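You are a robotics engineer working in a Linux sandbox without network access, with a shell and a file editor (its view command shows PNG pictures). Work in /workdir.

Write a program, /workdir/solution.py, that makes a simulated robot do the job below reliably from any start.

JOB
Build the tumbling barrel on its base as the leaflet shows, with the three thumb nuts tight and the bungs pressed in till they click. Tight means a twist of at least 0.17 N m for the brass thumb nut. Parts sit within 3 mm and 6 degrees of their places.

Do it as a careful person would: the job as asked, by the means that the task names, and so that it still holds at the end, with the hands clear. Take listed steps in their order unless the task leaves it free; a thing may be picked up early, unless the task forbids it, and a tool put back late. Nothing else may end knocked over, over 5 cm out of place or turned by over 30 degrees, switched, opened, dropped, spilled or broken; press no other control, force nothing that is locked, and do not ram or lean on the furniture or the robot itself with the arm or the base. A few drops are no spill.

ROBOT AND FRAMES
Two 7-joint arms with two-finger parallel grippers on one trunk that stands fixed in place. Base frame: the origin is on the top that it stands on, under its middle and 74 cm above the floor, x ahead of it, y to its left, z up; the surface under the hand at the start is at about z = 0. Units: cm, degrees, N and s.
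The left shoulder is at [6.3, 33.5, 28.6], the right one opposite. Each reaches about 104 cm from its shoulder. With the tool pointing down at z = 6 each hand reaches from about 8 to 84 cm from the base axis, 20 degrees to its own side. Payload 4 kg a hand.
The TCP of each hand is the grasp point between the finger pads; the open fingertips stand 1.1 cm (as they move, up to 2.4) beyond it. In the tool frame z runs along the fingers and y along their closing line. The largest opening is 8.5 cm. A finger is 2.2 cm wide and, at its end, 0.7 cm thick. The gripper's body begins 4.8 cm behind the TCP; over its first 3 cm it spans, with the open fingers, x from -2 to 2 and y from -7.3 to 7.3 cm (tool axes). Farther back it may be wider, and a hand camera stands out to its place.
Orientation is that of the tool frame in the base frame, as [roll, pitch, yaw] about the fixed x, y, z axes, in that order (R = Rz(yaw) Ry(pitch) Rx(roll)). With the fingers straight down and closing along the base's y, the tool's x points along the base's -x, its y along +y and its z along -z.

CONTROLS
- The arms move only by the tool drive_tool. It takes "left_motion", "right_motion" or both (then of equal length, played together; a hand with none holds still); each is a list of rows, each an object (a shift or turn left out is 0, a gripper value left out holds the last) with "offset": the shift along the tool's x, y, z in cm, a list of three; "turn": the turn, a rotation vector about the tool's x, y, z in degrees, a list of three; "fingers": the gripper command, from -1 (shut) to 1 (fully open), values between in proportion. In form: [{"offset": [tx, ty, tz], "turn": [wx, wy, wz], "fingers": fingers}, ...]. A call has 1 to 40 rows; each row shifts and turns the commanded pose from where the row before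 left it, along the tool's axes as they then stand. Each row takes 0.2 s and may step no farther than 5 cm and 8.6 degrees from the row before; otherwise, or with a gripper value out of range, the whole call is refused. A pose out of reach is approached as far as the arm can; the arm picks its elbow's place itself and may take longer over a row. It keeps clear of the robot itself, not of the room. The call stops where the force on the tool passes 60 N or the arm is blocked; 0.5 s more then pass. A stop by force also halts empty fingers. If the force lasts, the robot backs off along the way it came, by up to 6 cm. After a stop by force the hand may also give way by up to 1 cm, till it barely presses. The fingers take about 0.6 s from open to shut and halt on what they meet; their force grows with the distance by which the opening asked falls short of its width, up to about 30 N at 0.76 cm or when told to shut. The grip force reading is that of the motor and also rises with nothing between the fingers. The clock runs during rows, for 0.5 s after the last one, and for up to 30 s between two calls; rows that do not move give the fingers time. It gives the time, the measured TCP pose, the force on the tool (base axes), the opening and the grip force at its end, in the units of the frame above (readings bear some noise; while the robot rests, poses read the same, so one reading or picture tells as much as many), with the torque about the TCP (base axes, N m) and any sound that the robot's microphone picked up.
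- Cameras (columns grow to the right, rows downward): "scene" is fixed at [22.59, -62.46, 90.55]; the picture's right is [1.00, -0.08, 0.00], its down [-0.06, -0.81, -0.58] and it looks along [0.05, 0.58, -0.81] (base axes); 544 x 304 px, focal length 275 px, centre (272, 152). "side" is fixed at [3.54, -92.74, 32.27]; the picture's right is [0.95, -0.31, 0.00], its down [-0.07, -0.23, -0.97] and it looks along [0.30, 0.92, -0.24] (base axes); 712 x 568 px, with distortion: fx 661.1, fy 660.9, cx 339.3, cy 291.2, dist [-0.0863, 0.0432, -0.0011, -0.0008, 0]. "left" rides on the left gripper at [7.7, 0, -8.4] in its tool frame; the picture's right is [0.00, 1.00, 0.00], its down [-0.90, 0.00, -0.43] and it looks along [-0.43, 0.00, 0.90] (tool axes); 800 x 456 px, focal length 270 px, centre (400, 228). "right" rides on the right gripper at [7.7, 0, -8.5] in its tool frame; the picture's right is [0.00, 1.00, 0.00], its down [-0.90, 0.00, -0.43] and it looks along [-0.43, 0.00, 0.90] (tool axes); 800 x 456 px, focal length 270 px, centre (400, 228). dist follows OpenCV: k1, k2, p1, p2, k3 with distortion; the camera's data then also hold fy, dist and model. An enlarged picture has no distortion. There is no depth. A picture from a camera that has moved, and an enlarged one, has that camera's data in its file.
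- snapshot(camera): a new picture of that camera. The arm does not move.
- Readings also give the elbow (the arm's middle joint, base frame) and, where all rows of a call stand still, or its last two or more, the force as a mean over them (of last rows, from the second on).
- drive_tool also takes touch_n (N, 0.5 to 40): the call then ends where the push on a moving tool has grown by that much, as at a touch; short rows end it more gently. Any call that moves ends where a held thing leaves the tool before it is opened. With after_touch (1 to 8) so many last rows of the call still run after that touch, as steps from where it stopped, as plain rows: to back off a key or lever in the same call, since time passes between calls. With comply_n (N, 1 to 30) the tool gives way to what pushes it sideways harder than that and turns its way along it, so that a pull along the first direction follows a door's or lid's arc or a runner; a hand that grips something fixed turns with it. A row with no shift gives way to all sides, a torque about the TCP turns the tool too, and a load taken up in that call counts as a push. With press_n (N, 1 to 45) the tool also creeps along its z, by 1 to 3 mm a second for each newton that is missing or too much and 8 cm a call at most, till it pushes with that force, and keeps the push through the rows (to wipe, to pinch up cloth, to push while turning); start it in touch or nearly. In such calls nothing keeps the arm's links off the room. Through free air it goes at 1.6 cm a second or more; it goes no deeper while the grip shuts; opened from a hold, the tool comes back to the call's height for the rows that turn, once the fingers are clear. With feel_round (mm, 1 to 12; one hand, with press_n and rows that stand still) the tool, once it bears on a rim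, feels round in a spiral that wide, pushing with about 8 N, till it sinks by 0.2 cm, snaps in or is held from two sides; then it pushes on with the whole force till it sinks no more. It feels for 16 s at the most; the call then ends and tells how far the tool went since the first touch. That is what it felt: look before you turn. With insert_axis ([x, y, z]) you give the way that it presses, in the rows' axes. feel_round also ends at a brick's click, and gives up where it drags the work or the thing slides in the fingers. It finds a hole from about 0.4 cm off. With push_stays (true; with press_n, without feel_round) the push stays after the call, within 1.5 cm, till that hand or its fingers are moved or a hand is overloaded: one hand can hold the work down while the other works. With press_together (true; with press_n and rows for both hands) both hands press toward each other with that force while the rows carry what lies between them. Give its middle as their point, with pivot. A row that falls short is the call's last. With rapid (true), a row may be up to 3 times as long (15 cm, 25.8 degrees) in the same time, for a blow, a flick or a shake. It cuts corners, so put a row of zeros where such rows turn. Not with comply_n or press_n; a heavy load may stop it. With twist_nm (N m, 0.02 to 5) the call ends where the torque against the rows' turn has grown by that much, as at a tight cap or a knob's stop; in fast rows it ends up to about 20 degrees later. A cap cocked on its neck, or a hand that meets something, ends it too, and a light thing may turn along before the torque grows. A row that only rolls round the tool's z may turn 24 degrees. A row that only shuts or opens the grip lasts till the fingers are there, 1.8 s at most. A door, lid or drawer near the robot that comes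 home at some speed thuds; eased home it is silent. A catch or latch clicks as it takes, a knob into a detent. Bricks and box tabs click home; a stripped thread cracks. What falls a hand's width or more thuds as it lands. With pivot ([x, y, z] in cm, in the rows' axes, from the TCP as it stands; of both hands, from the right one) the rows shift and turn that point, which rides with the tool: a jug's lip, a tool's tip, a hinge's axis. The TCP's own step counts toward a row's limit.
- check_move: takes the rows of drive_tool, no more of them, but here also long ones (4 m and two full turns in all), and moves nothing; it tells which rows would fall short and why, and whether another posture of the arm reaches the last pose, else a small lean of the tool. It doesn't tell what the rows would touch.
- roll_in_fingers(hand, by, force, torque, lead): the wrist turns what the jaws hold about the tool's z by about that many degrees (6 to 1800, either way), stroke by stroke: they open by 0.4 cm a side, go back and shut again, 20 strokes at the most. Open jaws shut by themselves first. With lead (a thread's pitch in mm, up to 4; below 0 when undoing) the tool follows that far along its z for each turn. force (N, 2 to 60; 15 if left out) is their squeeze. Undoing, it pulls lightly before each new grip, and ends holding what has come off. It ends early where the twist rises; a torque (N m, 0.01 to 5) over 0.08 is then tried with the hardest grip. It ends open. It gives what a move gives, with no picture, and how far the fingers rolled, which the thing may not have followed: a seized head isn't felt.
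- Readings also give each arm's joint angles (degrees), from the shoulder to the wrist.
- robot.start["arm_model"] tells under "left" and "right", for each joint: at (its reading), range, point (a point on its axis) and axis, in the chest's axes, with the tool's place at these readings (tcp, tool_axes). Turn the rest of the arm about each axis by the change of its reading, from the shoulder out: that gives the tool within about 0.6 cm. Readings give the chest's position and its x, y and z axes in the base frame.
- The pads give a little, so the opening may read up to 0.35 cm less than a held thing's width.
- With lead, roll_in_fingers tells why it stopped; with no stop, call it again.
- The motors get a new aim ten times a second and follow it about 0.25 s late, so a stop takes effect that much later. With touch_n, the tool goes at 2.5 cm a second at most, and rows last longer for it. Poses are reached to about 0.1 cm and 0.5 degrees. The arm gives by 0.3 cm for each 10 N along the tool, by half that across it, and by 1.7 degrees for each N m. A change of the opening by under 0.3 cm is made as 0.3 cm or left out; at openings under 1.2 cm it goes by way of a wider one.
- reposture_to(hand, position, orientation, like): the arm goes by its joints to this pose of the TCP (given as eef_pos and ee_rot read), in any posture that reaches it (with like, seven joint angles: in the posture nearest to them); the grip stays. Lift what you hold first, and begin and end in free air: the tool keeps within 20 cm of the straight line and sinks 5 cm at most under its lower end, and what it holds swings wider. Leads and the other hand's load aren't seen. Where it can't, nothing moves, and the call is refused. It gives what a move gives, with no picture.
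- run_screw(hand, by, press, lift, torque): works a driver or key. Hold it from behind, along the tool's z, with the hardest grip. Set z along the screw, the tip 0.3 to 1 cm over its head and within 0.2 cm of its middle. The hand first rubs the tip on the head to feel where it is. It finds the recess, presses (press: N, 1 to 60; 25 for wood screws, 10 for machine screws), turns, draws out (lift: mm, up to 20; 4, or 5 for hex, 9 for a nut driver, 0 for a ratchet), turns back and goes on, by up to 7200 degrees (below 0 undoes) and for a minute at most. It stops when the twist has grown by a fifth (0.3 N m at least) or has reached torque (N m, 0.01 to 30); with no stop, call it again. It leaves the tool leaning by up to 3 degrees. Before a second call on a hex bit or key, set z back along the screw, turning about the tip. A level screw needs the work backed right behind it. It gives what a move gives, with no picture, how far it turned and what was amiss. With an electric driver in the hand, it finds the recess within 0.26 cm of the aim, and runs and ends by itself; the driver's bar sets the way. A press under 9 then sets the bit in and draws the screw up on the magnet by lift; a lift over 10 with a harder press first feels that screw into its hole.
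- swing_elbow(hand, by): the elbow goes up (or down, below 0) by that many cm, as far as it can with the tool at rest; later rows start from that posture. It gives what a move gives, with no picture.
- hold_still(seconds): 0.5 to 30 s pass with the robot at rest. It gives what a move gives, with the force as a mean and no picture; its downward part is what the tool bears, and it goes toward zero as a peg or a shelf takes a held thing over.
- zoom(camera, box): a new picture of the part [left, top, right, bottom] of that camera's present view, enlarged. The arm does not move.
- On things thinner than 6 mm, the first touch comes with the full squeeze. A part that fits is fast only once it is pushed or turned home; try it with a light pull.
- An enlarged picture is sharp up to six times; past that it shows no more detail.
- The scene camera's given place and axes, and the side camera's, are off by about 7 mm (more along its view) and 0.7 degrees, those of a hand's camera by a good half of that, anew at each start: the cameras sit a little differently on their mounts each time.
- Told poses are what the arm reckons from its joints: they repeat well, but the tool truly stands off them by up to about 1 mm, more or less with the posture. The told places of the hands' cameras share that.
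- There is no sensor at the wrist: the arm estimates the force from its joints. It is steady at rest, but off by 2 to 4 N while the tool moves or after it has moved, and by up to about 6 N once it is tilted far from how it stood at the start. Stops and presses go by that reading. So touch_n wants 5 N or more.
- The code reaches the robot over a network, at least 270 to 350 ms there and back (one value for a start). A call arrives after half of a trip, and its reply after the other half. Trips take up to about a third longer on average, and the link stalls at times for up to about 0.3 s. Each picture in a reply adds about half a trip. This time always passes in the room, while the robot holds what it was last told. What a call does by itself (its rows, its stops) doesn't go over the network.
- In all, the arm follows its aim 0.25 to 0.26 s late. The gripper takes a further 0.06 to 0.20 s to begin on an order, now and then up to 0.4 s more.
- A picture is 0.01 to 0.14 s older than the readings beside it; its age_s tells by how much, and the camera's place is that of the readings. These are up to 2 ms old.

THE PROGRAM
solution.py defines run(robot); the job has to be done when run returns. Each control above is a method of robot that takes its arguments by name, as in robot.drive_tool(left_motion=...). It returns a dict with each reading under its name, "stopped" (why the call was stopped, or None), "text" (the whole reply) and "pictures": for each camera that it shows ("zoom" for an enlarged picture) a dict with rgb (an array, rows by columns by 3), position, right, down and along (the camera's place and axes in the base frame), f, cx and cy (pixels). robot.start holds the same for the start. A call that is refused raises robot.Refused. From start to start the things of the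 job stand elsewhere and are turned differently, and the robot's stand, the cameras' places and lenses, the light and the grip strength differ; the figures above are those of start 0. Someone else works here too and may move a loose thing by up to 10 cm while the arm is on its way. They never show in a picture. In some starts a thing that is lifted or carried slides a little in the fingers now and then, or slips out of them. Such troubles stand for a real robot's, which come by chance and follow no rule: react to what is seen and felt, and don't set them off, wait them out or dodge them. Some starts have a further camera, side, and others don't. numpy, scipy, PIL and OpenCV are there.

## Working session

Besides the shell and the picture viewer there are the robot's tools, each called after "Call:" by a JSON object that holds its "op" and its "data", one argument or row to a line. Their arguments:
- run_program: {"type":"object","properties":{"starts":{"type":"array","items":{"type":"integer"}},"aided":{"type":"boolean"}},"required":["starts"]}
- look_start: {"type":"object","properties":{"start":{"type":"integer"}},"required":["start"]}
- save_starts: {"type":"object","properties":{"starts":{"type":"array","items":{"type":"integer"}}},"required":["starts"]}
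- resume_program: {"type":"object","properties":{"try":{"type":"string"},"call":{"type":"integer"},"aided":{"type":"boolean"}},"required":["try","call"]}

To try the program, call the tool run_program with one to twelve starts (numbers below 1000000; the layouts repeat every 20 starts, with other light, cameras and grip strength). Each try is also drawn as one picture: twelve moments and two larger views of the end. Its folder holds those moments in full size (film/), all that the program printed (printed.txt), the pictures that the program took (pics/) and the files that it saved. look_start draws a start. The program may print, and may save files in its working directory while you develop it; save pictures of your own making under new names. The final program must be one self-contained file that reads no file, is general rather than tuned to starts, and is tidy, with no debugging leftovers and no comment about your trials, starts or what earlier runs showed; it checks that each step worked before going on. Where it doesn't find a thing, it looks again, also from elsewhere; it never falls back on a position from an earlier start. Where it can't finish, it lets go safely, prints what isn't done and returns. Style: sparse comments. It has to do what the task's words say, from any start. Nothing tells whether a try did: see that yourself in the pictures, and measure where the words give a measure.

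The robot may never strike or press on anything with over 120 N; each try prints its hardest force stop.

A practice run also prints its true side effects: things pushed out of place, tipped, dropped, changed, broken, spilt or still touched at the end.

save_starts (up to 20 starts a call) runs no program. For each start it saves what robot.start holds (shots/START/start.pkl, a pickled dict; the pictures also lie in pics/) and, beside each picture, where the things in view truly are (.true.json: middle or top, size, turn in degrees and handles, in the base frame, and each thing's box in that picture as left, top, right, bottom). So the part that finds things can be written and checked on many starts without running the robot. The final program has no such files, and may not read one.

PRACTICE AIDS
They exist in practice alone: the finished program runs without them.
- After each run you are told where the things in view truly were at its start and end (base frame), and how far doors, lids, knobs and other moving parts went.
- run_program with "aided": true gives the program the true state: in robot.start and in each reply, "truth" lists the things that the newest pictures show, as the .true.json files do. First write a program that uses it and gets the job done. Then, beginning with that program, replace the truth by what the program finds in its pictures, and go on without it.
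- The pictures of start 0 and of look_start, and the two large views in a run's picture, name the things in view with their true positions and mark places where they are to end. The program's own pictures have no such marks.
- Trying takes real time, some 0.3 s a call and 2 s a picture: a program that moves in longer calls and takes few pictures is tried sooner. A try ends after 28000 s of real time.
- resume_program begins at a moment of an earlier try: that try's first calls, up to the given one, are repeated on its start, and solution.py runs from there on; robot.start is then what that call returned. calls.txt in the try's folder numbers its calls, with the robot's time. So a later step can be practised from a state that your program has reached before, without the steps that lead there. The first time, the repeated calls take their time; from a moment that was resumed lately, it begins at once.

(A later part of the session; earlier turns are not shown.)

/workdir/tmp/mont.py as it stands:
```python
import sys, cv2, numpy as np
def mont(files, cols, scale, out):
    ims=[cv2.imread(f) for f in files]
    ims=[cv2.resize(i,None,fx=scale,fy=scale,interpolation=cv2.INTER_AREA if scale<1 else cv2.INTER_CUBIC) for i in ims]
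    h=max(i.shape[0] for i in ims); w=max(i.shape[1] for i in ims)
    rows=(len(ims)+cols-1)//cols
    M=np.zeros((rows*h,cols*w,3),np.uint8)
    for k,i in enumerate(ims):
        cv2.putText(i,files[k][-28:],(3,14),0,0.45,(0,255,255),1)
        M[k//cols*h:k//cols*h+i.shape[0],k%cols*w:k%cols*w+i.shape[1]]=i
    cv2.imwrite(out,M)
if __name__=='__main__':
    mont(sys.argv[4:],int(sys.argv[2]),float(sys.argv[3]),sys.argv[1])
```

View /workdir/tmp/m1.png

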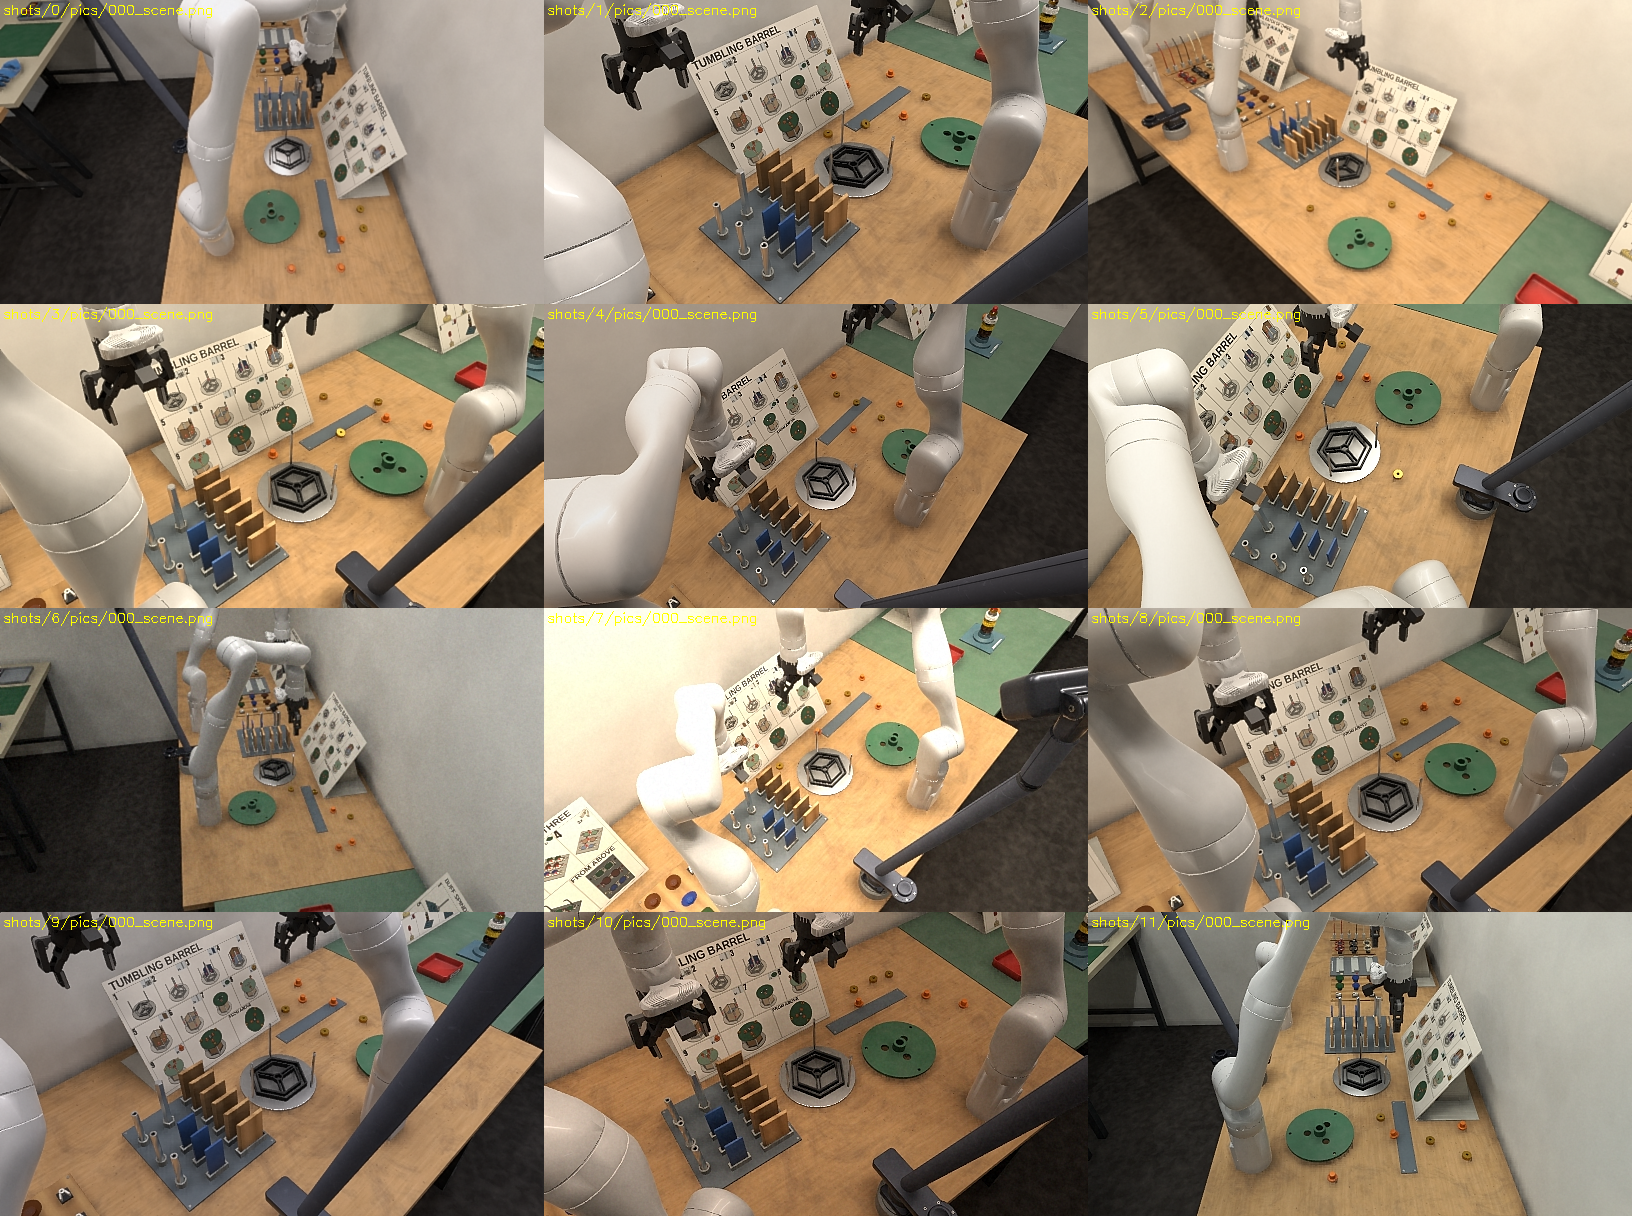

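View /workdir/tmp/m2.png

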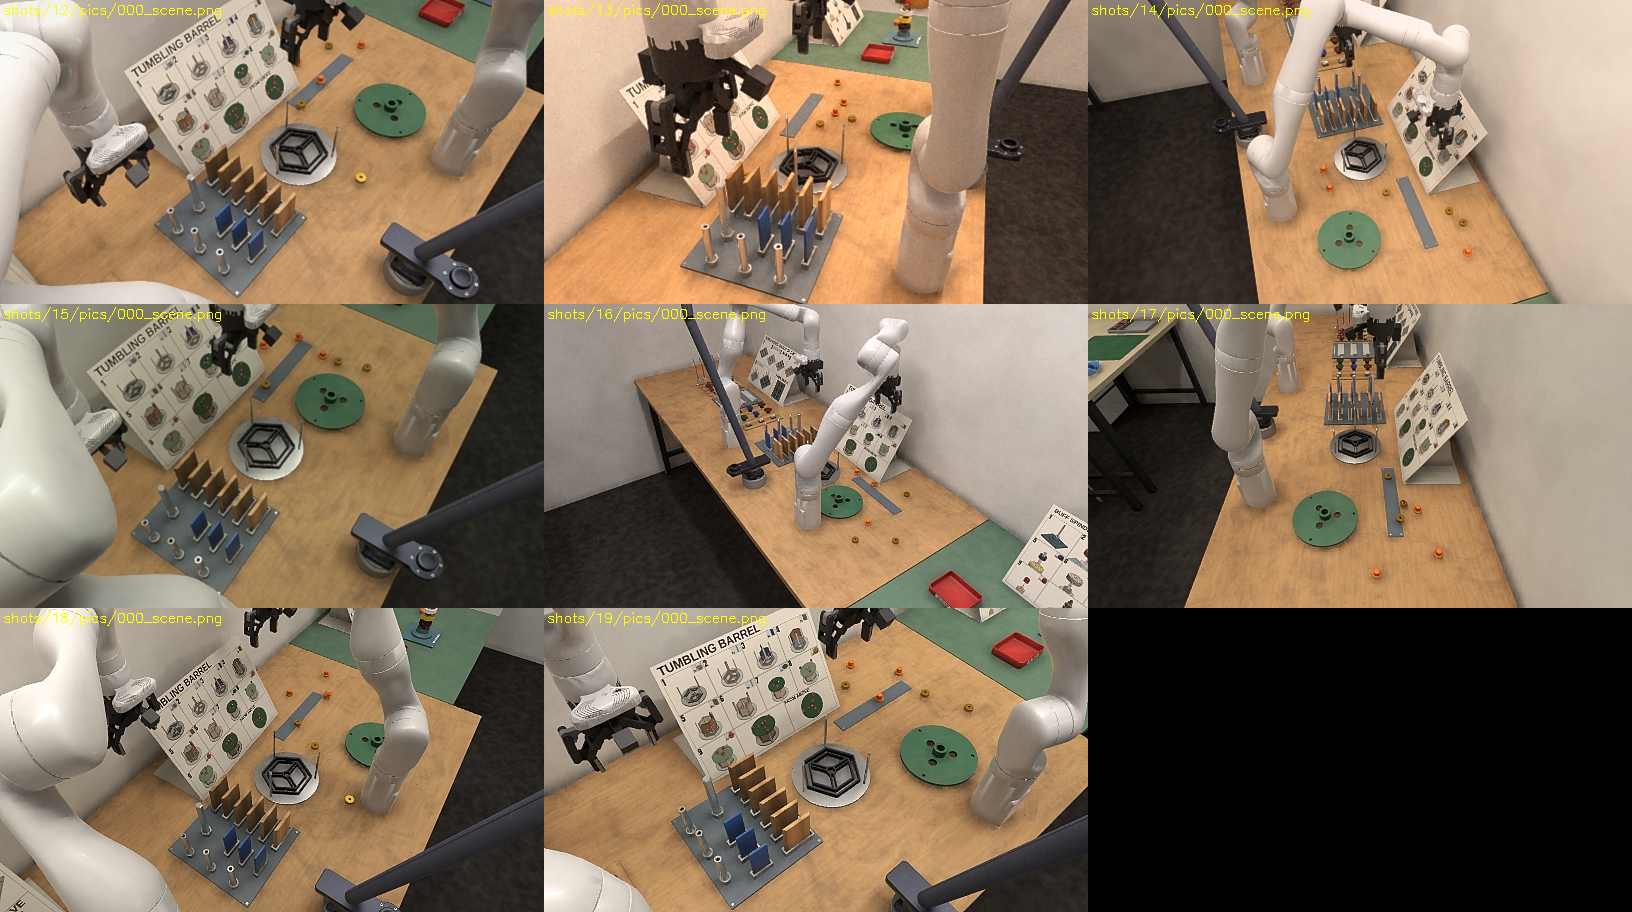

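```bash
cd /workdir; cat > solution.py <<'EOF'
import numpy as np
def run(robot):
    print(robot.start.keys())
    print(robot.start.get('truth'))
    for cam,box in [('right',[230,205,430,330]),('right',[400,205,600,330]),('right',[250,310,430,440]),('right',[400,310,580,440]),('right',[300,10,500,200]),('right',[90,0,290,130]),('right',[90,150,290,280]),('side',[370,150,600,300]),('side',[370,250,600,380]),('side',[240,220,420,370]),('side',[400,360,600,500]),('side',[230,360,420,470])]:
        r=robot.zoom(camera=cam,box=box)
        print(r['text'])
        print({k:{a:(b if a!='rgb' else b.shape) for a,b in v.items()} for k,v in r['pictures'].items()})
EOF
```

```text
(no output)
```

Call:
{"op": "run_program", "data": {
  "starts": [0],
  "aided": true
}}

```text
start 0: the program ran to its end; ended at 5 s after 12 calls; force stops 0; side effects: none; picture: runs/002_start0/film.png
truly, at the start (base frame, cm): wooden stave middle [21.5, 18.0, 5.6], turned -90.0 degrees; wooden stave middle [25.5, 18.0, 5.6], turned -90.0 degrees; wooden stave middle [29.5, 18.0, 5.6], turned -90.0 degrees; wooden stave middle [33.5, 18.0, 5.6], turned -90.0 degrees; wooden stave middle [37.5, 18.0, 5.6], turned -90.0 degrees; wooden stave middle [41.5, 18.0, 5.6], turned -90.0 degrees; blue vane middle [21.5, 27.5, 5.5], turned -90.0 degrees; blue vane middle [26.0, 27.5, 5.5], turned -90.0 degrees; blue vane middle [30.5, 27.5, 5.5], turned -90.0 degrees; six-sided axle middle [39.0, 27.5, 7.6], turned -90.0 degrees; spacer tube middle [24.5, 34.4, 5.6], turned -90.0 degrees; spacer tube middle [31.5, 34.4, 5.6], turned -90.0 degrees; spacer tube middle [38.5, 34.4, 5.6], turned -90.0 degrees; green end plate middle [23.4, -25.3, 1.9], turned -86.0 degrees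; brass thumb nut middle [54.3, -25.1, 0.8], turned 86.0 degrees; orange bung middle [43.5, -43.7, 1.2], turned 137.0 degrees
truly, at the end (base frame, cm): wooden stave middle [21.5, 18.0, 5.6], turned -90.0 degrees; wooden stave middle [25.5, 18.0, 5.6], turned -90.0 degrees; wooden stave middle [29.5, 18.0, 5.6], turned -90.0 degrees; wooden stave middle [33.5, 18.0, 5.6], turned -90.0 degrees; wooden stave middle [37.5, 18.0, 5.6], turned -90.0 degrees; wooden stave middle [41.5, 18.0, 5.6], turned -90.0 degrees; blue vane middle [21.5, 27.5, 5.5], turned -90.0 degrees; blue vane middle [26.0, 27.5, 5.5], turned -90.0 degrees; blue vane middle [30.5, 27.5, 5.5], turned -90.0 degrees; six-sided axle middle [39.0, 27.5, 7.6], turned -90.0 degrees; spacer tube middle [24.5, 34.4, 5.6], turned -90.0 degrees; spacer tube middle [31.5, 34.4, 5.6], turned -90.0 degrees; spacer tube middle [38.5, 34.4, 5.6], turned -90.0 degrees; green end plate middle [23.4, -25.3, 1.9], turned -86.0 degrees; brass thumb nut middle [54.3, -25.1, 0.8], turned 86.0 degrees; orange bung middle [43.5, -43.7, 1.2], turned 137.0 degrees
)}}
2.40 times; it has an f, cx and cy of its own
{'zoom': {'position': array([29.94, -0.07, 40.81]), 'right': array([5.0e-04, 1.0e+00, 3.5e-03]), 'down': array([ 0.9018, -0.002 ,  0.4321]), 'along': array([ 0.4321,  0.0029, -0.9018]), 'f': 649.1, 'cx': 400.0, 'cy': 523.2, 'age_s': 0.032, 'rgb': (456, 800, 3)}}
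3.51 times; it has an f, cx and cy of its own
{'zoom': {'position': array([29.94, -0.07, 40.81]), 'right': array([5.0e-04, 1.0e+00, 3.5e-03]), 'down': array([ 0.9018, -0.002 ,  0.4321]), 'along': array([ 0.4321,  0.0029, -0.9018]), 'f': 948.7, 'cx': 1136.6, 'cy': 799.8, 'age_s': 0.048, 'rgb': (456, 800, 3)}}
3.51 times; it has an f, cx and cy of its own
{'zoom': {'position': array([29.94, -0.07, 40.81]), 'right': array([5.0e-04, 1.0e+00, 3.5e-03]), 'down': array([ 0.9018, -0.002 ,  0.4321]), 'along': array([ 0.4321,  0.0029, -0.9018]), 'f': 948.7, 'cx': 1136.6, 'cy': 273.6, 'age_s': 0.019, 'rgb': (456, 800, 3)}}
3.04 times; it has an f, cx and cy of its own
{'zoom': {'position': array([  3.54, -92.74,  32.27]), 'right': array([ 0.9515, -0.3075,  0.    ]), 'down': array([-0.0735, -0.2273, -0.971 ]), 'along': array([ 0.2986,  0.924 , -0.2389]), 'f': 2008.7, 'cx': -93.5, 'cy': 489.5, 'age_s': 0.077, 'rgb': (571, 712, 3)}}
3.04 times; it has an f, cx and cy of its own
{'zoom': {'position': array([  3.54, -92.74,  32.27]), 'right': array([ 0.9515, -0.3075,  0.    ]), 'down': array([-0.0735, -0.2273, -0.971 ]), 'along': array([ 0.2986,  0.924 , -0.2389]), 'f': 2011.0, 'cx': -93.6, 'cy': 211.3, 'age_s': 0.068, 'rgb': (571, 712, 3)}}
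3.79 times; it has an f, cx and cy of its own
{'zoom': {'position': array([  3.54, -92.74,  32.27]), 'right': array([ 0.9515, -0.3075,  0.    ]), 'down': array([-0.0735, -0.2273, -0.971 ]), 'along': array([ 0.2986,  0.924 , -0.2389]), 'f': 2507.0, 'cx': 391.2, 'cy': 270.7, 'age_s': 0.07, 'rgb': (571, 712, 3)}}
3.46 times; it has an f, cx and cy of its own
{'zoom': {'position': array([  3.54, -92.74,  32.27]), 'right': array([ 0.9515, -0.3075,  0.    ]), 'down': array([-0.0735, -0.2273, -0.971 ]), 'along': array([ 0.2986,  0.924 , -0.2389]), 'f': 2288.3, 'cx': -210.8, 'cy': -203.7, 'age_s': 0.062, 'rgb': (571, 712, 3)}}
3.72 times; it has an f, cx and cy of its own
{'zoom': {'position': array([  3.54, -92.74,  32.27]), 'right': array([ 0.9515, -0.3075,  0.    ]), 'down': array([-0.0735, -0.2273, -0.971 ]), 'along': array([ 0.2986,  0.924 , -0.2389]), 'f': 2456.1, 'cx': 409.4, 'cy': -178.0, 'age_s': 0.111, 'rgb': (571, 712, 3)}}
```

```bash
cd /workdir; ls runs/* runs/002_start0/*; head -c 1500 runs/002_start0/printed.txt; cat runs/002_start0/calls.txt
```

```text
runs/002_start0/calls.txt
runs/002_start0/film.png
runs/002_start0/printed.txt
runs/002_start0/solution.py

runs/002_start0:
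calls.txt
film
film.png
pics
printed.txt
solution.py

runs/002_start0/film:
00_0s.png
01_0s.png
02_0s.png
03_5s.png
04_5s.png
05_5s.png
06_5s.png
07_5s.png
08_5s.png
09_5s.png
10_5s.png
11_5s.png

runs/002_start0/pics:
000_left.json
000_left.png
000_right.json
000_right.png
000_scene.json
000_scene.png
000_side.json
000_side.png
001_zoom.json
001_zoom.png
002_zoom.json
002_zoom.png
003_zoom.json
003_zoom.png
004_zoom.json
004_zoom.png
005_zoom.json
005_zoom.png
006_zoom.json
006_zoom.png
007_zoom.json
007_zoom.png
008_zoom.json
008_zoom.png
009_zoom.json
009_zoom.png
010_zoom.json
010_zoom.png
011_zoom.json
011_zoom.png
012_zoom.json
012_zoom.png
dict_keys(['stopped', 'text', 'clock', 'left_eef_pos', 'left_ee_rot', 'left_ft_force', 'left_torque', 'left_opening', 'left_grip_force', 'left_joint angles', 'left_elbow', 'right_eef_pos', 'right_ee_rot', 'right_ft_force', 'right_torque', 'right_opening', 'right_grip_force', 'right_joint angles', 'right_elbow', 'chest position', 'chest axes', 'truth', 'pictures', 'arm_model'])
[{'name': 'wooden stave', 'centre': [21.5, 18.0, 5.6], 'size': [6.8, 0.8, 10.0], 'yaw': -90.0, 'tilt': 0, 'foot_top_z': [0.6, 10.6]}, {'name': 'wooden stave', 'centre': [25.5, 18.0, 5.6], 'size': [6.8, 0.8, 10.0], 'yaw': -90.0, 'tilt': 0, 'foot_top_z': [0.6, 10.6]}, {'name': 'wooden stave', 'centre': [29.5, 18.0, 5.6], 'size': [6.8, 0.8, 10.0], 'yaw': -90.0, 'tilt': 0, 'foot_top_z': [0.6, 10.6]}, {'name': 'wooden stave', 'centre': [33.5, 18.0, 5.6], 'size': [6.8, 0.8, 10.0], 'yaw': -90.0, 'tilt': 0, 'foot_top_z': [0.6, 10.6]}, {'name': 'wooden stave', 'centre': [37.5, 18.0, 5.6], 'size': [6.8, 0.8, 10.0], 'yaw': -90.0, 'tilt': 0, 'foot_top_z': [0.6, 10.6]}, {'name': 'wooden stave', 'centre': [41.5, 18.0, 5.6], 'size': [6.8, 0.8, 10.0], 'yaw': -90.0, 'tilt':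 0, 'foot_top_z': [0.6, 10.6]}, {'name': 'blue vane', 'centre': [21.5, 27.5, 5.5], 'size': [4.0, 0.5, 9.8], 'yaw': -90.0, 'tilt': 0, 'foot_top_z': [0.6, 10.4]}, {'name': 'blue vane', 'centre': [26.0, 27.5, 5.5], 'size': [4.0, 0.5, 9.8], 'yaw': -90.0, 'tilt': 0, 'foot_top_z': [0.6, 10.4]}, {'name': 'blue vane', 'centre': [30.5, 27.5, 5.5], 'size': [4.01 0.2 s zoom
2 0.7 s zoom
3 1.1 s zoom
4 1.6 s zoom
5 2.0 s zoom
6 2.4 s zoom
7 2.9 s zoom
8 3.3 s zoom
9 3.8 s zoom
10 4.3 s zoom
11 4.7 s zoom
12 5.2 s zoom
```

View /workdir/runs/002_start0/film.png

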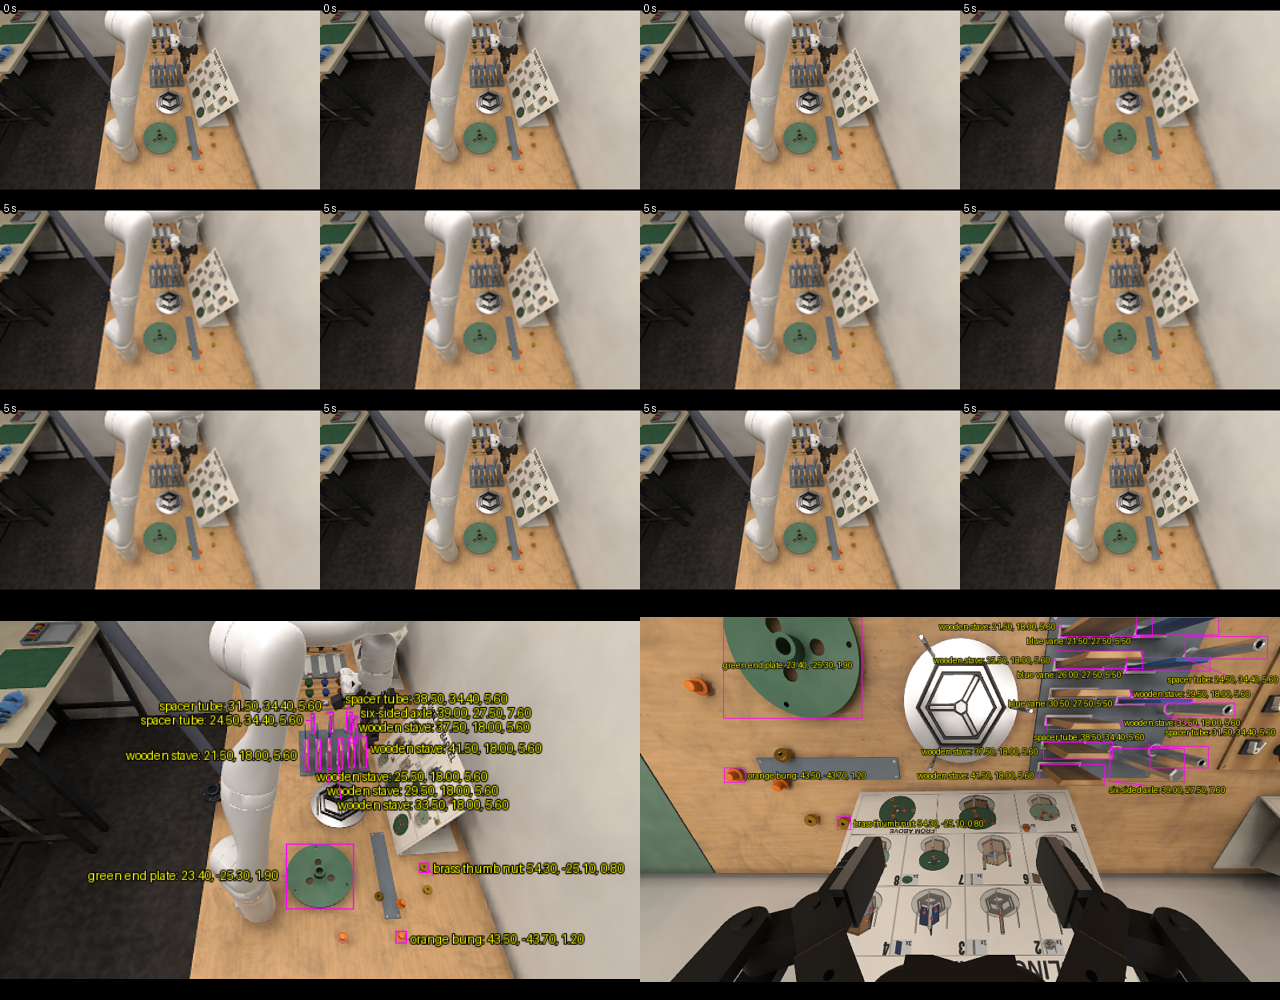

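```bash
cd /workdir; python3 - <<'EOF'
import cv2, numpy as np
p='runs/002_start0/pics/%03d_zoom.png'
a=[cv2.rotate(cv2.imread(p%i),cv2.ROTATE_180) for i in (4,3,2,1)]
cv2.imwrite('tmp/l.png',np.vstack([np.hstack(a[:2]),np.hstack(a[2:])]))
EOF
python3 tmp/mont.py tmp/m1.png 2 1 runs/002_start0/pics/00{5,6,7}_zoom.png;python3 tmp/mont.py tmp/m2.png 3 1 runs/002_start0/pics/0{08,09,10,11,12}_zoom.png
```

```text
(no output)
```

View /workdir/tmp/l.png

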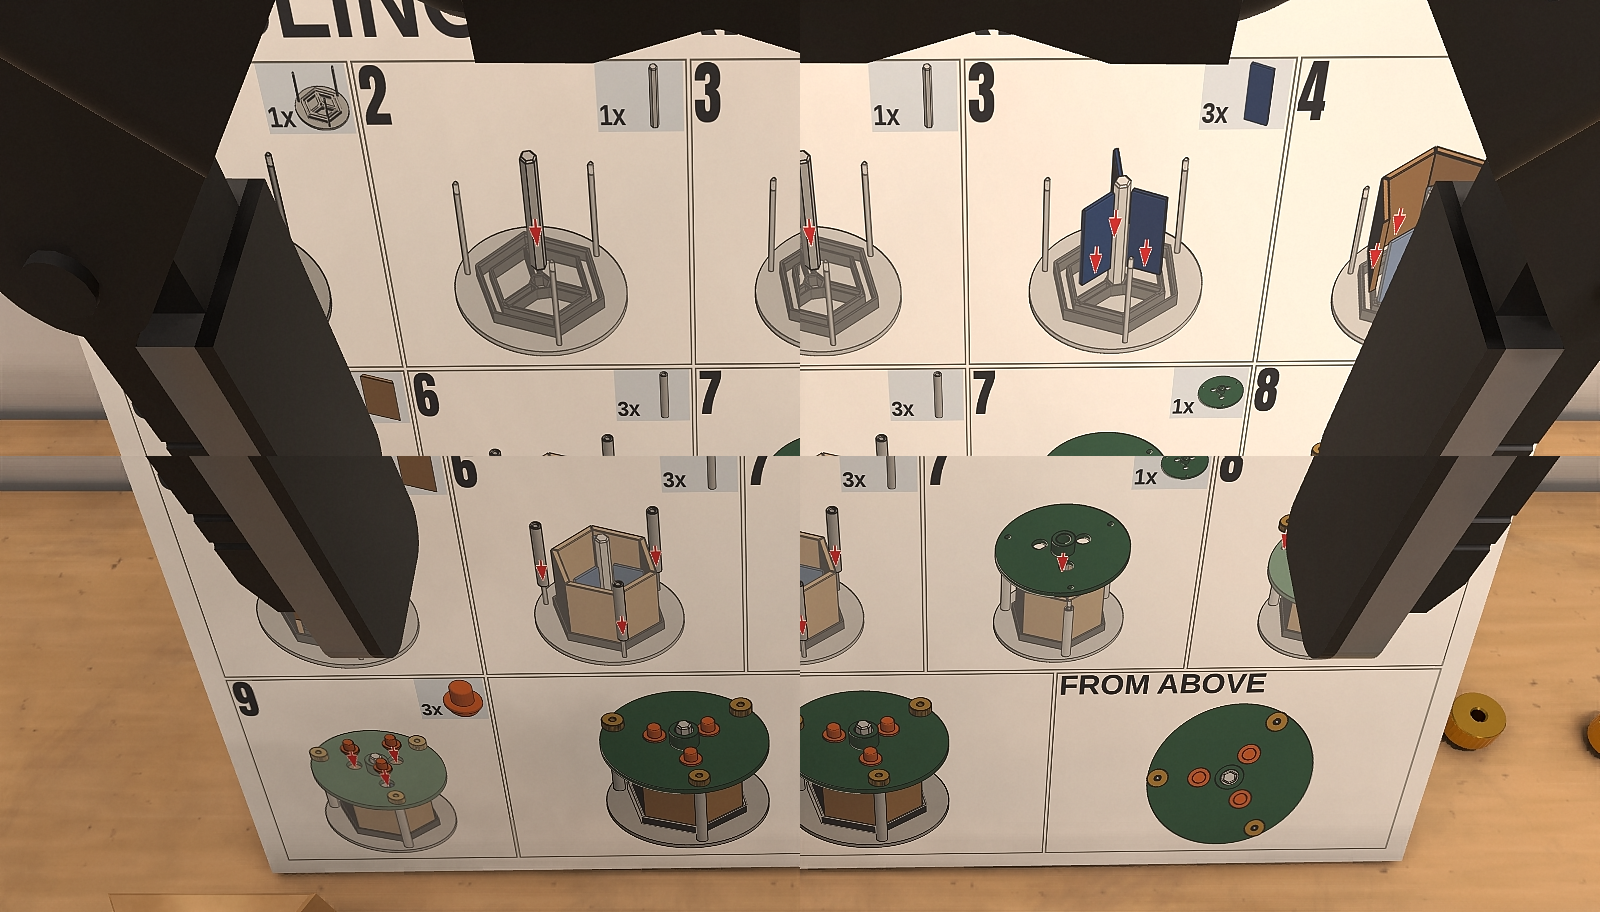

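View /workdir/tmp/m1.png

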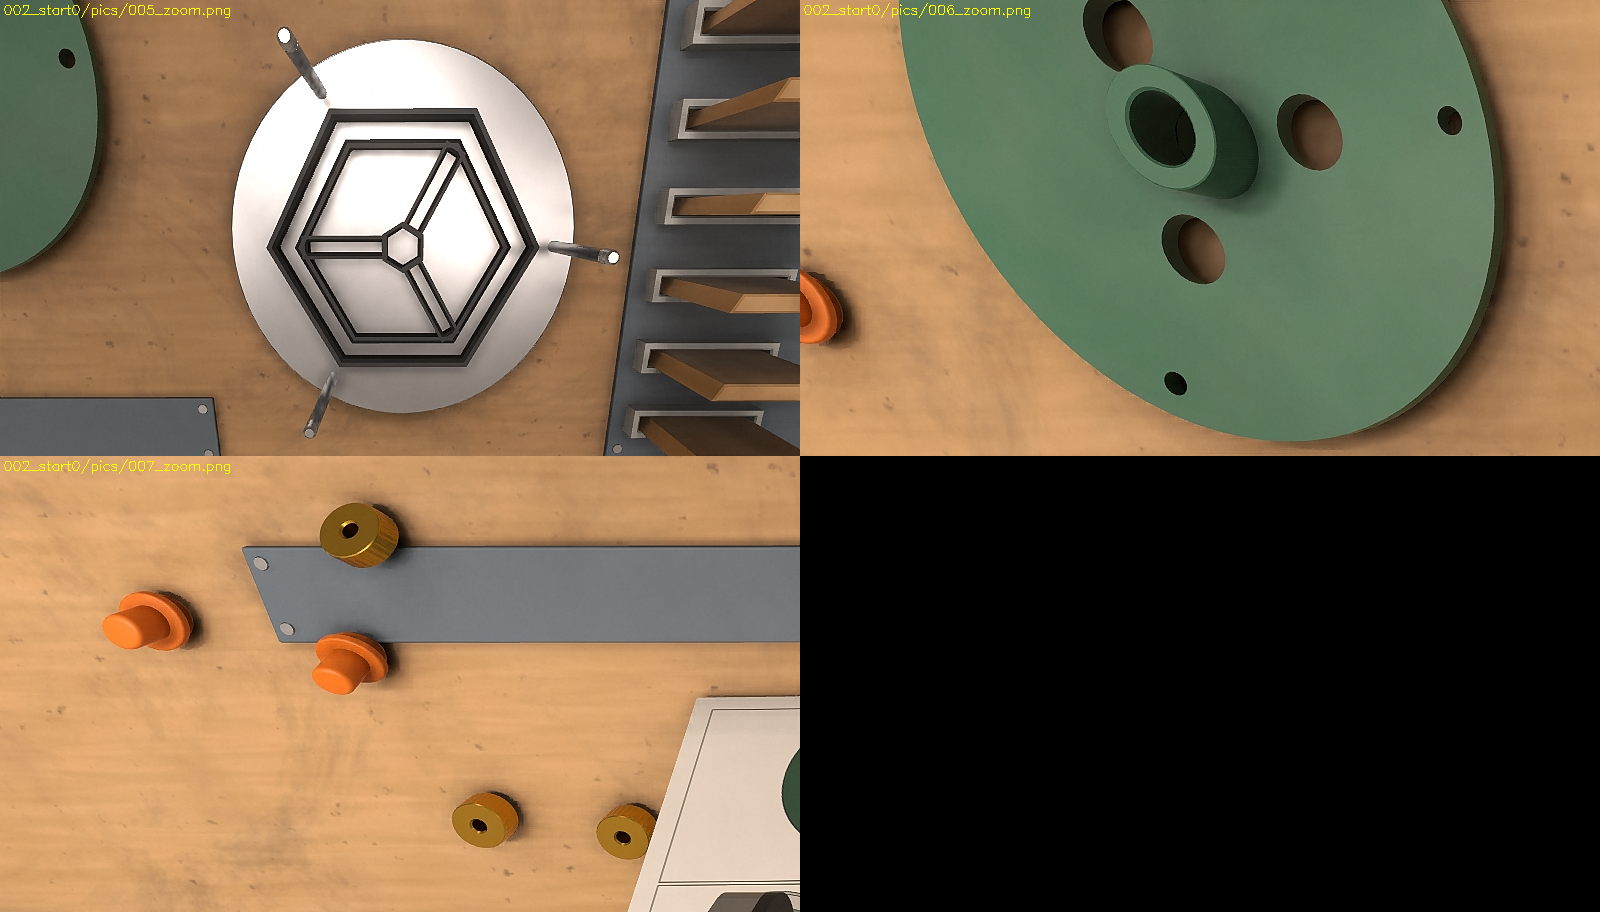

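View /workdir/tmp/m2.png

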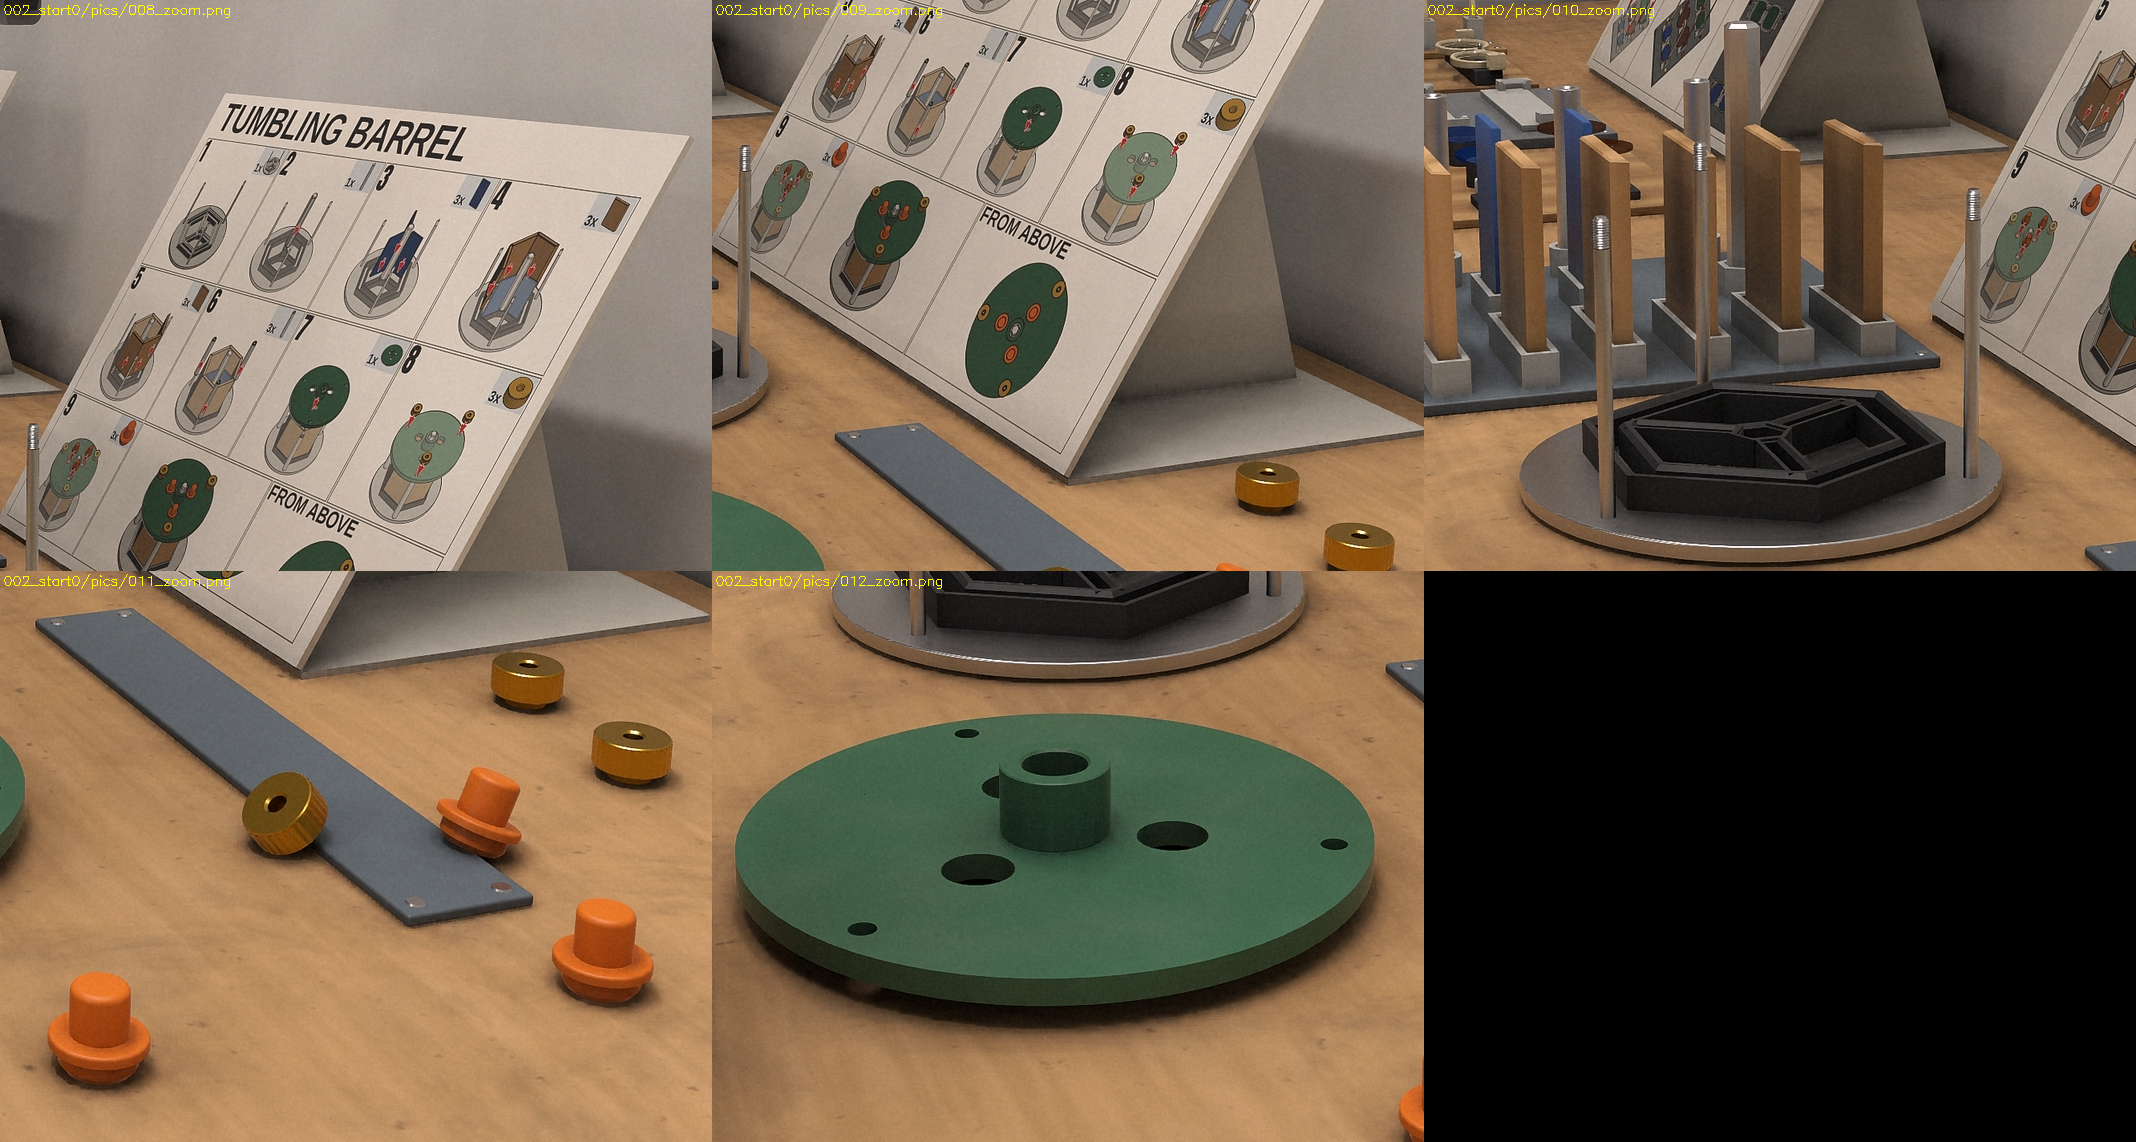

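```bash
cd /workdir; mkdir -p dev; cat > dev/lib0.py <<'EOF'
import numpy as np, cv2, time, pickle
from scipy.spatial.transform import Rotation as Rot

def down(yaw, pitch=0):
    """tool pointing down, its x axis (camera side) towards the base direction yaw"""
    c,s=np.cos(np.radians(yaw)),np.sin(np.radians(yaw))
    R=np.array([[c,s,0],[s,-c,0],[0,0,-1.]])
    return R@Rot.from_euler('y',pitch,degrees=True).as_matrix()

class H:
    def __init__(s,robot):
        s.r=robot; s.last=robot.start; s.log=[]
    def pose(s,h):
        return np.array(s.last[h+'_eef_pos'],float),Rot.from_euler('xyz',s.last[h+'_ee_rot'],degrees=True).as_matrix()
    def rows(s,p0,R0,p,R,step=4.0,turn=8.0,fingers=None):
        rv=Rot.from_matrix(R0.T@R).as_rotvec()
        n=int(max(1,np.ceil(np.linalg.norm(p-p0)/step),np.ceil(np.degrees(np.linalg.norm(rv))/turn)))
        out=[];Rc=R0
        for i in range(n):
            row={'offset':[float(v) for v in Rc.T@(p-p0)/n],'turn':[float(v) for v in np.degrees(rv)/n]}
            if fingers is not None: row['fingers']=fingers
            out.append(row); Rc=Rc@Rot.from_rotvec(rv/n).as_matrix()
        return out
    def go(s,h,p,R=None,step=4.0,turn=8.0,fingers=None,wait=0,**kw):
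        p0,R0=s.pose(h)
        if R is None: R=R0
        p=np.array(p,float)
        rows=s.rows(p0,R0,p,R,step,turn,fingers)+[{}]*wait
        t=time.time()
        s.last=s.r.drive_tool(**{h+'_motion':rows},**kw)
        p1,R1=s.pose(h)
        print('go',h,np.round(p,2),'err',np.round(p1-p,2),np.round(np.degrees(Rot.from_matrix(R1@R.T).as_rotvec()),2),'F',s.last[h+'_ft_force'],'open',s.last[h+'_opening'],s.last[h+'_grip_force'],s.last['stopped'],list(s.last.get('pictures',{})),'clock',s.last['clock'],'%.1f'%(time.time()-t))
        return s.last
    def zoom(s,h,cx,cy,k):
        w,hh=400/k,228/k
        cx=min(max(cx,w),800-w); cy=min(max(cy,hh),456-hh)
        r=s.r.zoom(camera=h,box=[cx-w,cy-hh,cx+w,cy+hh])
        return r['pictures']['zoom']
    def zoom_at(s,h,P,k):
        p,R=s.pose(h)
        c=p+R@np.array([7.7,0,-8.45]); A=np.array([[0,1,0],[-.902,0,-.431],[-.431,0,.902]])
        q=A@R.T@(np.array(P)-c)
        return s.zoom(h,400+270.5*q[0]/q[2],228+270.5*q[1]/q[2],k)
EOF
cat > dev/e1.py <<'EOF'
def run(robot):
    a=H(robot)
    B=np.array([34,0,0.])
    r=a.go('right',[36,0,19],down(180)); print(r['text'])
    a.zoom_at('right',B+[0,0,2],1.8)
    a.zoom_at('right',B+[0,0,2],6)
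    a.zoom_at('right',B+[0,5,2],6)
    a.zoom_at('right',B+[0,-5,2],6)
    a.zoom_at('right',B+[0,8.5,12],6)
    a.go('right',[42,0,19],down(180))
    a.zoom_at('right',B+[0,0,2],1.8)
    a.zoom_at('right',B+[0,0,2],6)
    a.go('right',[34,0,19],down(120))
    a.zoom_at('right',B+[0,0,2],1.8)
    a.zoom_at('right',B+[0,0,2],6)
    a.go('right',[34,-3,19],down(240))
    a.zoom_at('right',B+[0,0,2],1.8)
    a.zoom_at('right',B+[0,0,2],6)
    a.go('right',[40,-15,25],down(180))
    a.go('left',[38,25,19],down(180))
    a.zoom_at('left',[29.5,18,10],3)
    a.zoom_at('left',[29.5,18,3],3)
    a.zoom_at('left',[30.5,27.5,6],4)
    a.zoom_at('left',[39,27.5,8],3)
    a.zoom_at('left',[31.5,34.4,6],3)
    a.go('left',[45,27.5,20],down(180))
    a.zoom_at('left',[39,27.5,14],6)
    a.zoom_at('left',[39,27.5,3],6)
    a.zoom_at('left',[38.5,34.4,10],6)
    print(robot.check_move(left_motion=[{'offset':[0,-100,0]}]))
    print(robot.hold_still(seconds=0.5))
EOF
cat dev/lib0.py dev/e1.py > solution.py
```

```text
(no output)
```

Call:
{"op": "run_program", "data": {
  "starts": [0]
}}

```text
start 0: the program ran to its end; ended at 25 s after 28 calls; force stops 0; side effects: none; picture: runs/003_start0/film.png
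truly, at the start (base frame, cm): wooden stave middle [21.5, 18.0, 5.6], turned -90.0 degrees; wooden stave middle [25.5, 18.0, 5.6], turned -90.0 degrees; wooden stave middle [29.5, 18.0, 5.6], turned -90.0 degrees; wooden stave middle [33.5, 18.0, 5.6], turned -90.0 degrees; wooden stave middle [37.5, 18.0, 5.6], turned -90.0 degrees; wooden stave middle [41.5, 18.0, 5.6], turned -90.0 degrees; blue vane middle [21.5, 27.5, 5.5], turned -90.0 degrees; blue vane middle [26.0, 27.5, 5.5], turned -90.0 degrees; blue vane middle [30.5, 27.5, 5.5], turned -90.0 degrees; six-sided axle middle [39.0, 27.5, 7.6], turned -90.0 degrees; spacer tube middle [24.5, 34.4, 5.6], turned -90.0 degrees; spacer tube middle [31.5, 34.4, 5.6], turned -90.0 degrees; spacer tube middle [38.5, 34.4, 5.6], turned -90.0 degrees; green end plate middle [23.4, -25.3, 1.9], turned -86.0 degrees; brass thumb nut middle [54.3, -25.1, 0.8], turned 86.0 degrees; orange bung middle [43.5, -43.7, 1.2], turned 137.0 degrees
truly, at the end (base frame, cm): wooden stave middle [21.5, 18.0, 5.6], turned -90.0 degrees; wooden stave middle [25.5, 18.0, 5.6], turned -90.0 degrees; wooden stave middle [29.5, 18.0, 5.6], turned -90.0 degrees; wooden stave middle [33.5, 18.0, 5.6], turned -90.0 degrees; wooden stave middle [37.5, 18.0, 5.6], turned -90.0 degrees; wooden stave middle [41.5, 18.0, 5.6], turned -90.0 degrees; blue vane middle [21.5, 27.5, 5.5], turned -90.0 degrees; blue vane middle [26.0, 27.5, 5.5], turned -90.0 degrees; blue vane middle [30.5, 27.5, 5.5], turned -90.0 degrees; six-sided axle middle [39.0, 27.5, 7.6], turned -90.0 degrees; spacer tube middle [24.5, 34.4, 5.6], turned -90.0 degrees; spacer tube middle [31.5, 34.4, 5.6], turned -90.0 degrees; spacer tube middle [38.5, 34.4,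 5.6], turned -90.0 degrees; green end plate middle [23.4, -25.3, 1.9], turned -86.0 degrees; brass thumb nut middle [54.3, -25.1, 0.8], turned 86.0 degrees; orange bung middle [43.5, -43.7, 1.2], turned 137.0 degrees
go right [34. -3. 19.] err [-0.02 -0.02  0.08] [-0.27 -0.07  0.3 ] F [1.2, -0.3, 0.5] open 8.52 0.0 None [] clock 13.3 1.0
go right [ 40. -15.  25.] err [ 0.08  0.02 -0.06] [ 0.3 -0.  -0.2] F [-1.1, 1.1, 0.2] open 8.52 0.0 None [] clock 16.6 0.6
go left [38. 25. 19.] err [ 0.01 -0.02 -0.05] [ 0.2 -0.1  0. ] F [-0.7, 2.9, -1.3] open 8.52 0.1 None [] clock 18.4 0.5
go left [45.  27.5 20. ] err [0.02 0.07 0.02] [0.  0.2 0. ] F [-0.5, -0.7, -0.7] open 8.52 0.1 None [] clock 21.8 0.4
{'stopped': None, 'text': 'left hand would fall short: row 1 (row 1: joint 6, 7 at its end (1 is at the shoulder); short by 67.7 cm and 0.0 degrees; no clear posture reaches the last pose from here)', 'left hand would fall short': 'row 1 (row 1: joint 6, 7 at its end (1 is at the shoulder); short by 67.7 cm and 0.0 degrees; no clear posture reaches the last pose from here)', 'pictures': {}}
{'stopped': None, 'text': 'clock: 24.8\nleft_eef_pos: [45.0, 27.54, 20.02]\nleft_ee_rot: [180.0, 0.0, -180.0]\nleft_ft_force: [-0.7, -0.5, 0.0]\nleft_mean force: [-0.67, -0.47, -0.04]\nleft_torque: [0.33, 0.01, 0.09]\nleft_opening: 8.52\nleft_grip_force: 0.1\nleft_joint angles: [50.0, 26.0, 59.3, 107.0, -25.4, 61.5, -160.7]\nleft_elbow: [18.79, 19.1, 66.19]\nright_eef_pos: [40.06, -14.95, 24.91]\nright_ee_rot: [179.8, 0.0, -180.0]\nright_ft_force: [-1.2, 1.2, 0.2]\nright_mean force: [-1.13, 1.24, 0.21]\nright_torque: [-0.06, -0.28, -0.04]\nright_opening: 8.52\nright_grip_force: 0.2\nright_joint angles: [5.5, 16.2, -28.2, 100.9, 8.1, 64.9, 143.8]\nright_elbow: [17.4, -32.49, 69.11]\nchest position: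 [-0.01, -0.01, 28.59]\nchest axes: [[1.0, 0.0, 0.0], [0.0, 1.0, 0.0], [0.0, 0.0, 1.0]]', 'clock': 24.8, 'left_eef_pos': [45.0, 27.54, 20.02], 'left_ee_rot': [180.0, 0.0, -180.0], 'left_ft_force': [-0.7, -0.5, 0.0], 'left_mean force': [-0.67, -0.47, -0.04], 'left_torque': [0.33, 0.01, 0.09], 'left_opening': 8.52, 'left_grip_force': 0.1, 'left_joint angles': [50.0, 26.0, 59.3, 107.0, -25.4, 61.5, -160.7], 'left_elbow': [18.79, 19.1, 66.19], 'right_eef_pos': [40.06, -14.95, 24.91], 'right_ee_rot': [179.8, 0.0, -180.0], 'right_ft_force': [-1.2, 1.2, 0.2], 'right_mean force': [-1.13, 1.24, 0.21], 'right_torque': [-0.06, -0.28, -0.04], 'right_opening': 8.52, 'right_grip_force': 0.2, 'right_joint angles': [5.5, 16.2, -28.2, 100.9, 8.1, 64.9, 143.8], 'right_elbow': [17.4, -32.49, 69.11], 'chest position': [-0.01, -0.01, 28.59], 'chest axes': [[1.0, 0.0, 0.0], [0.0, 1.0, 0.0], [0.0, 0.0, 1.0]], 'pictures': {}}
```

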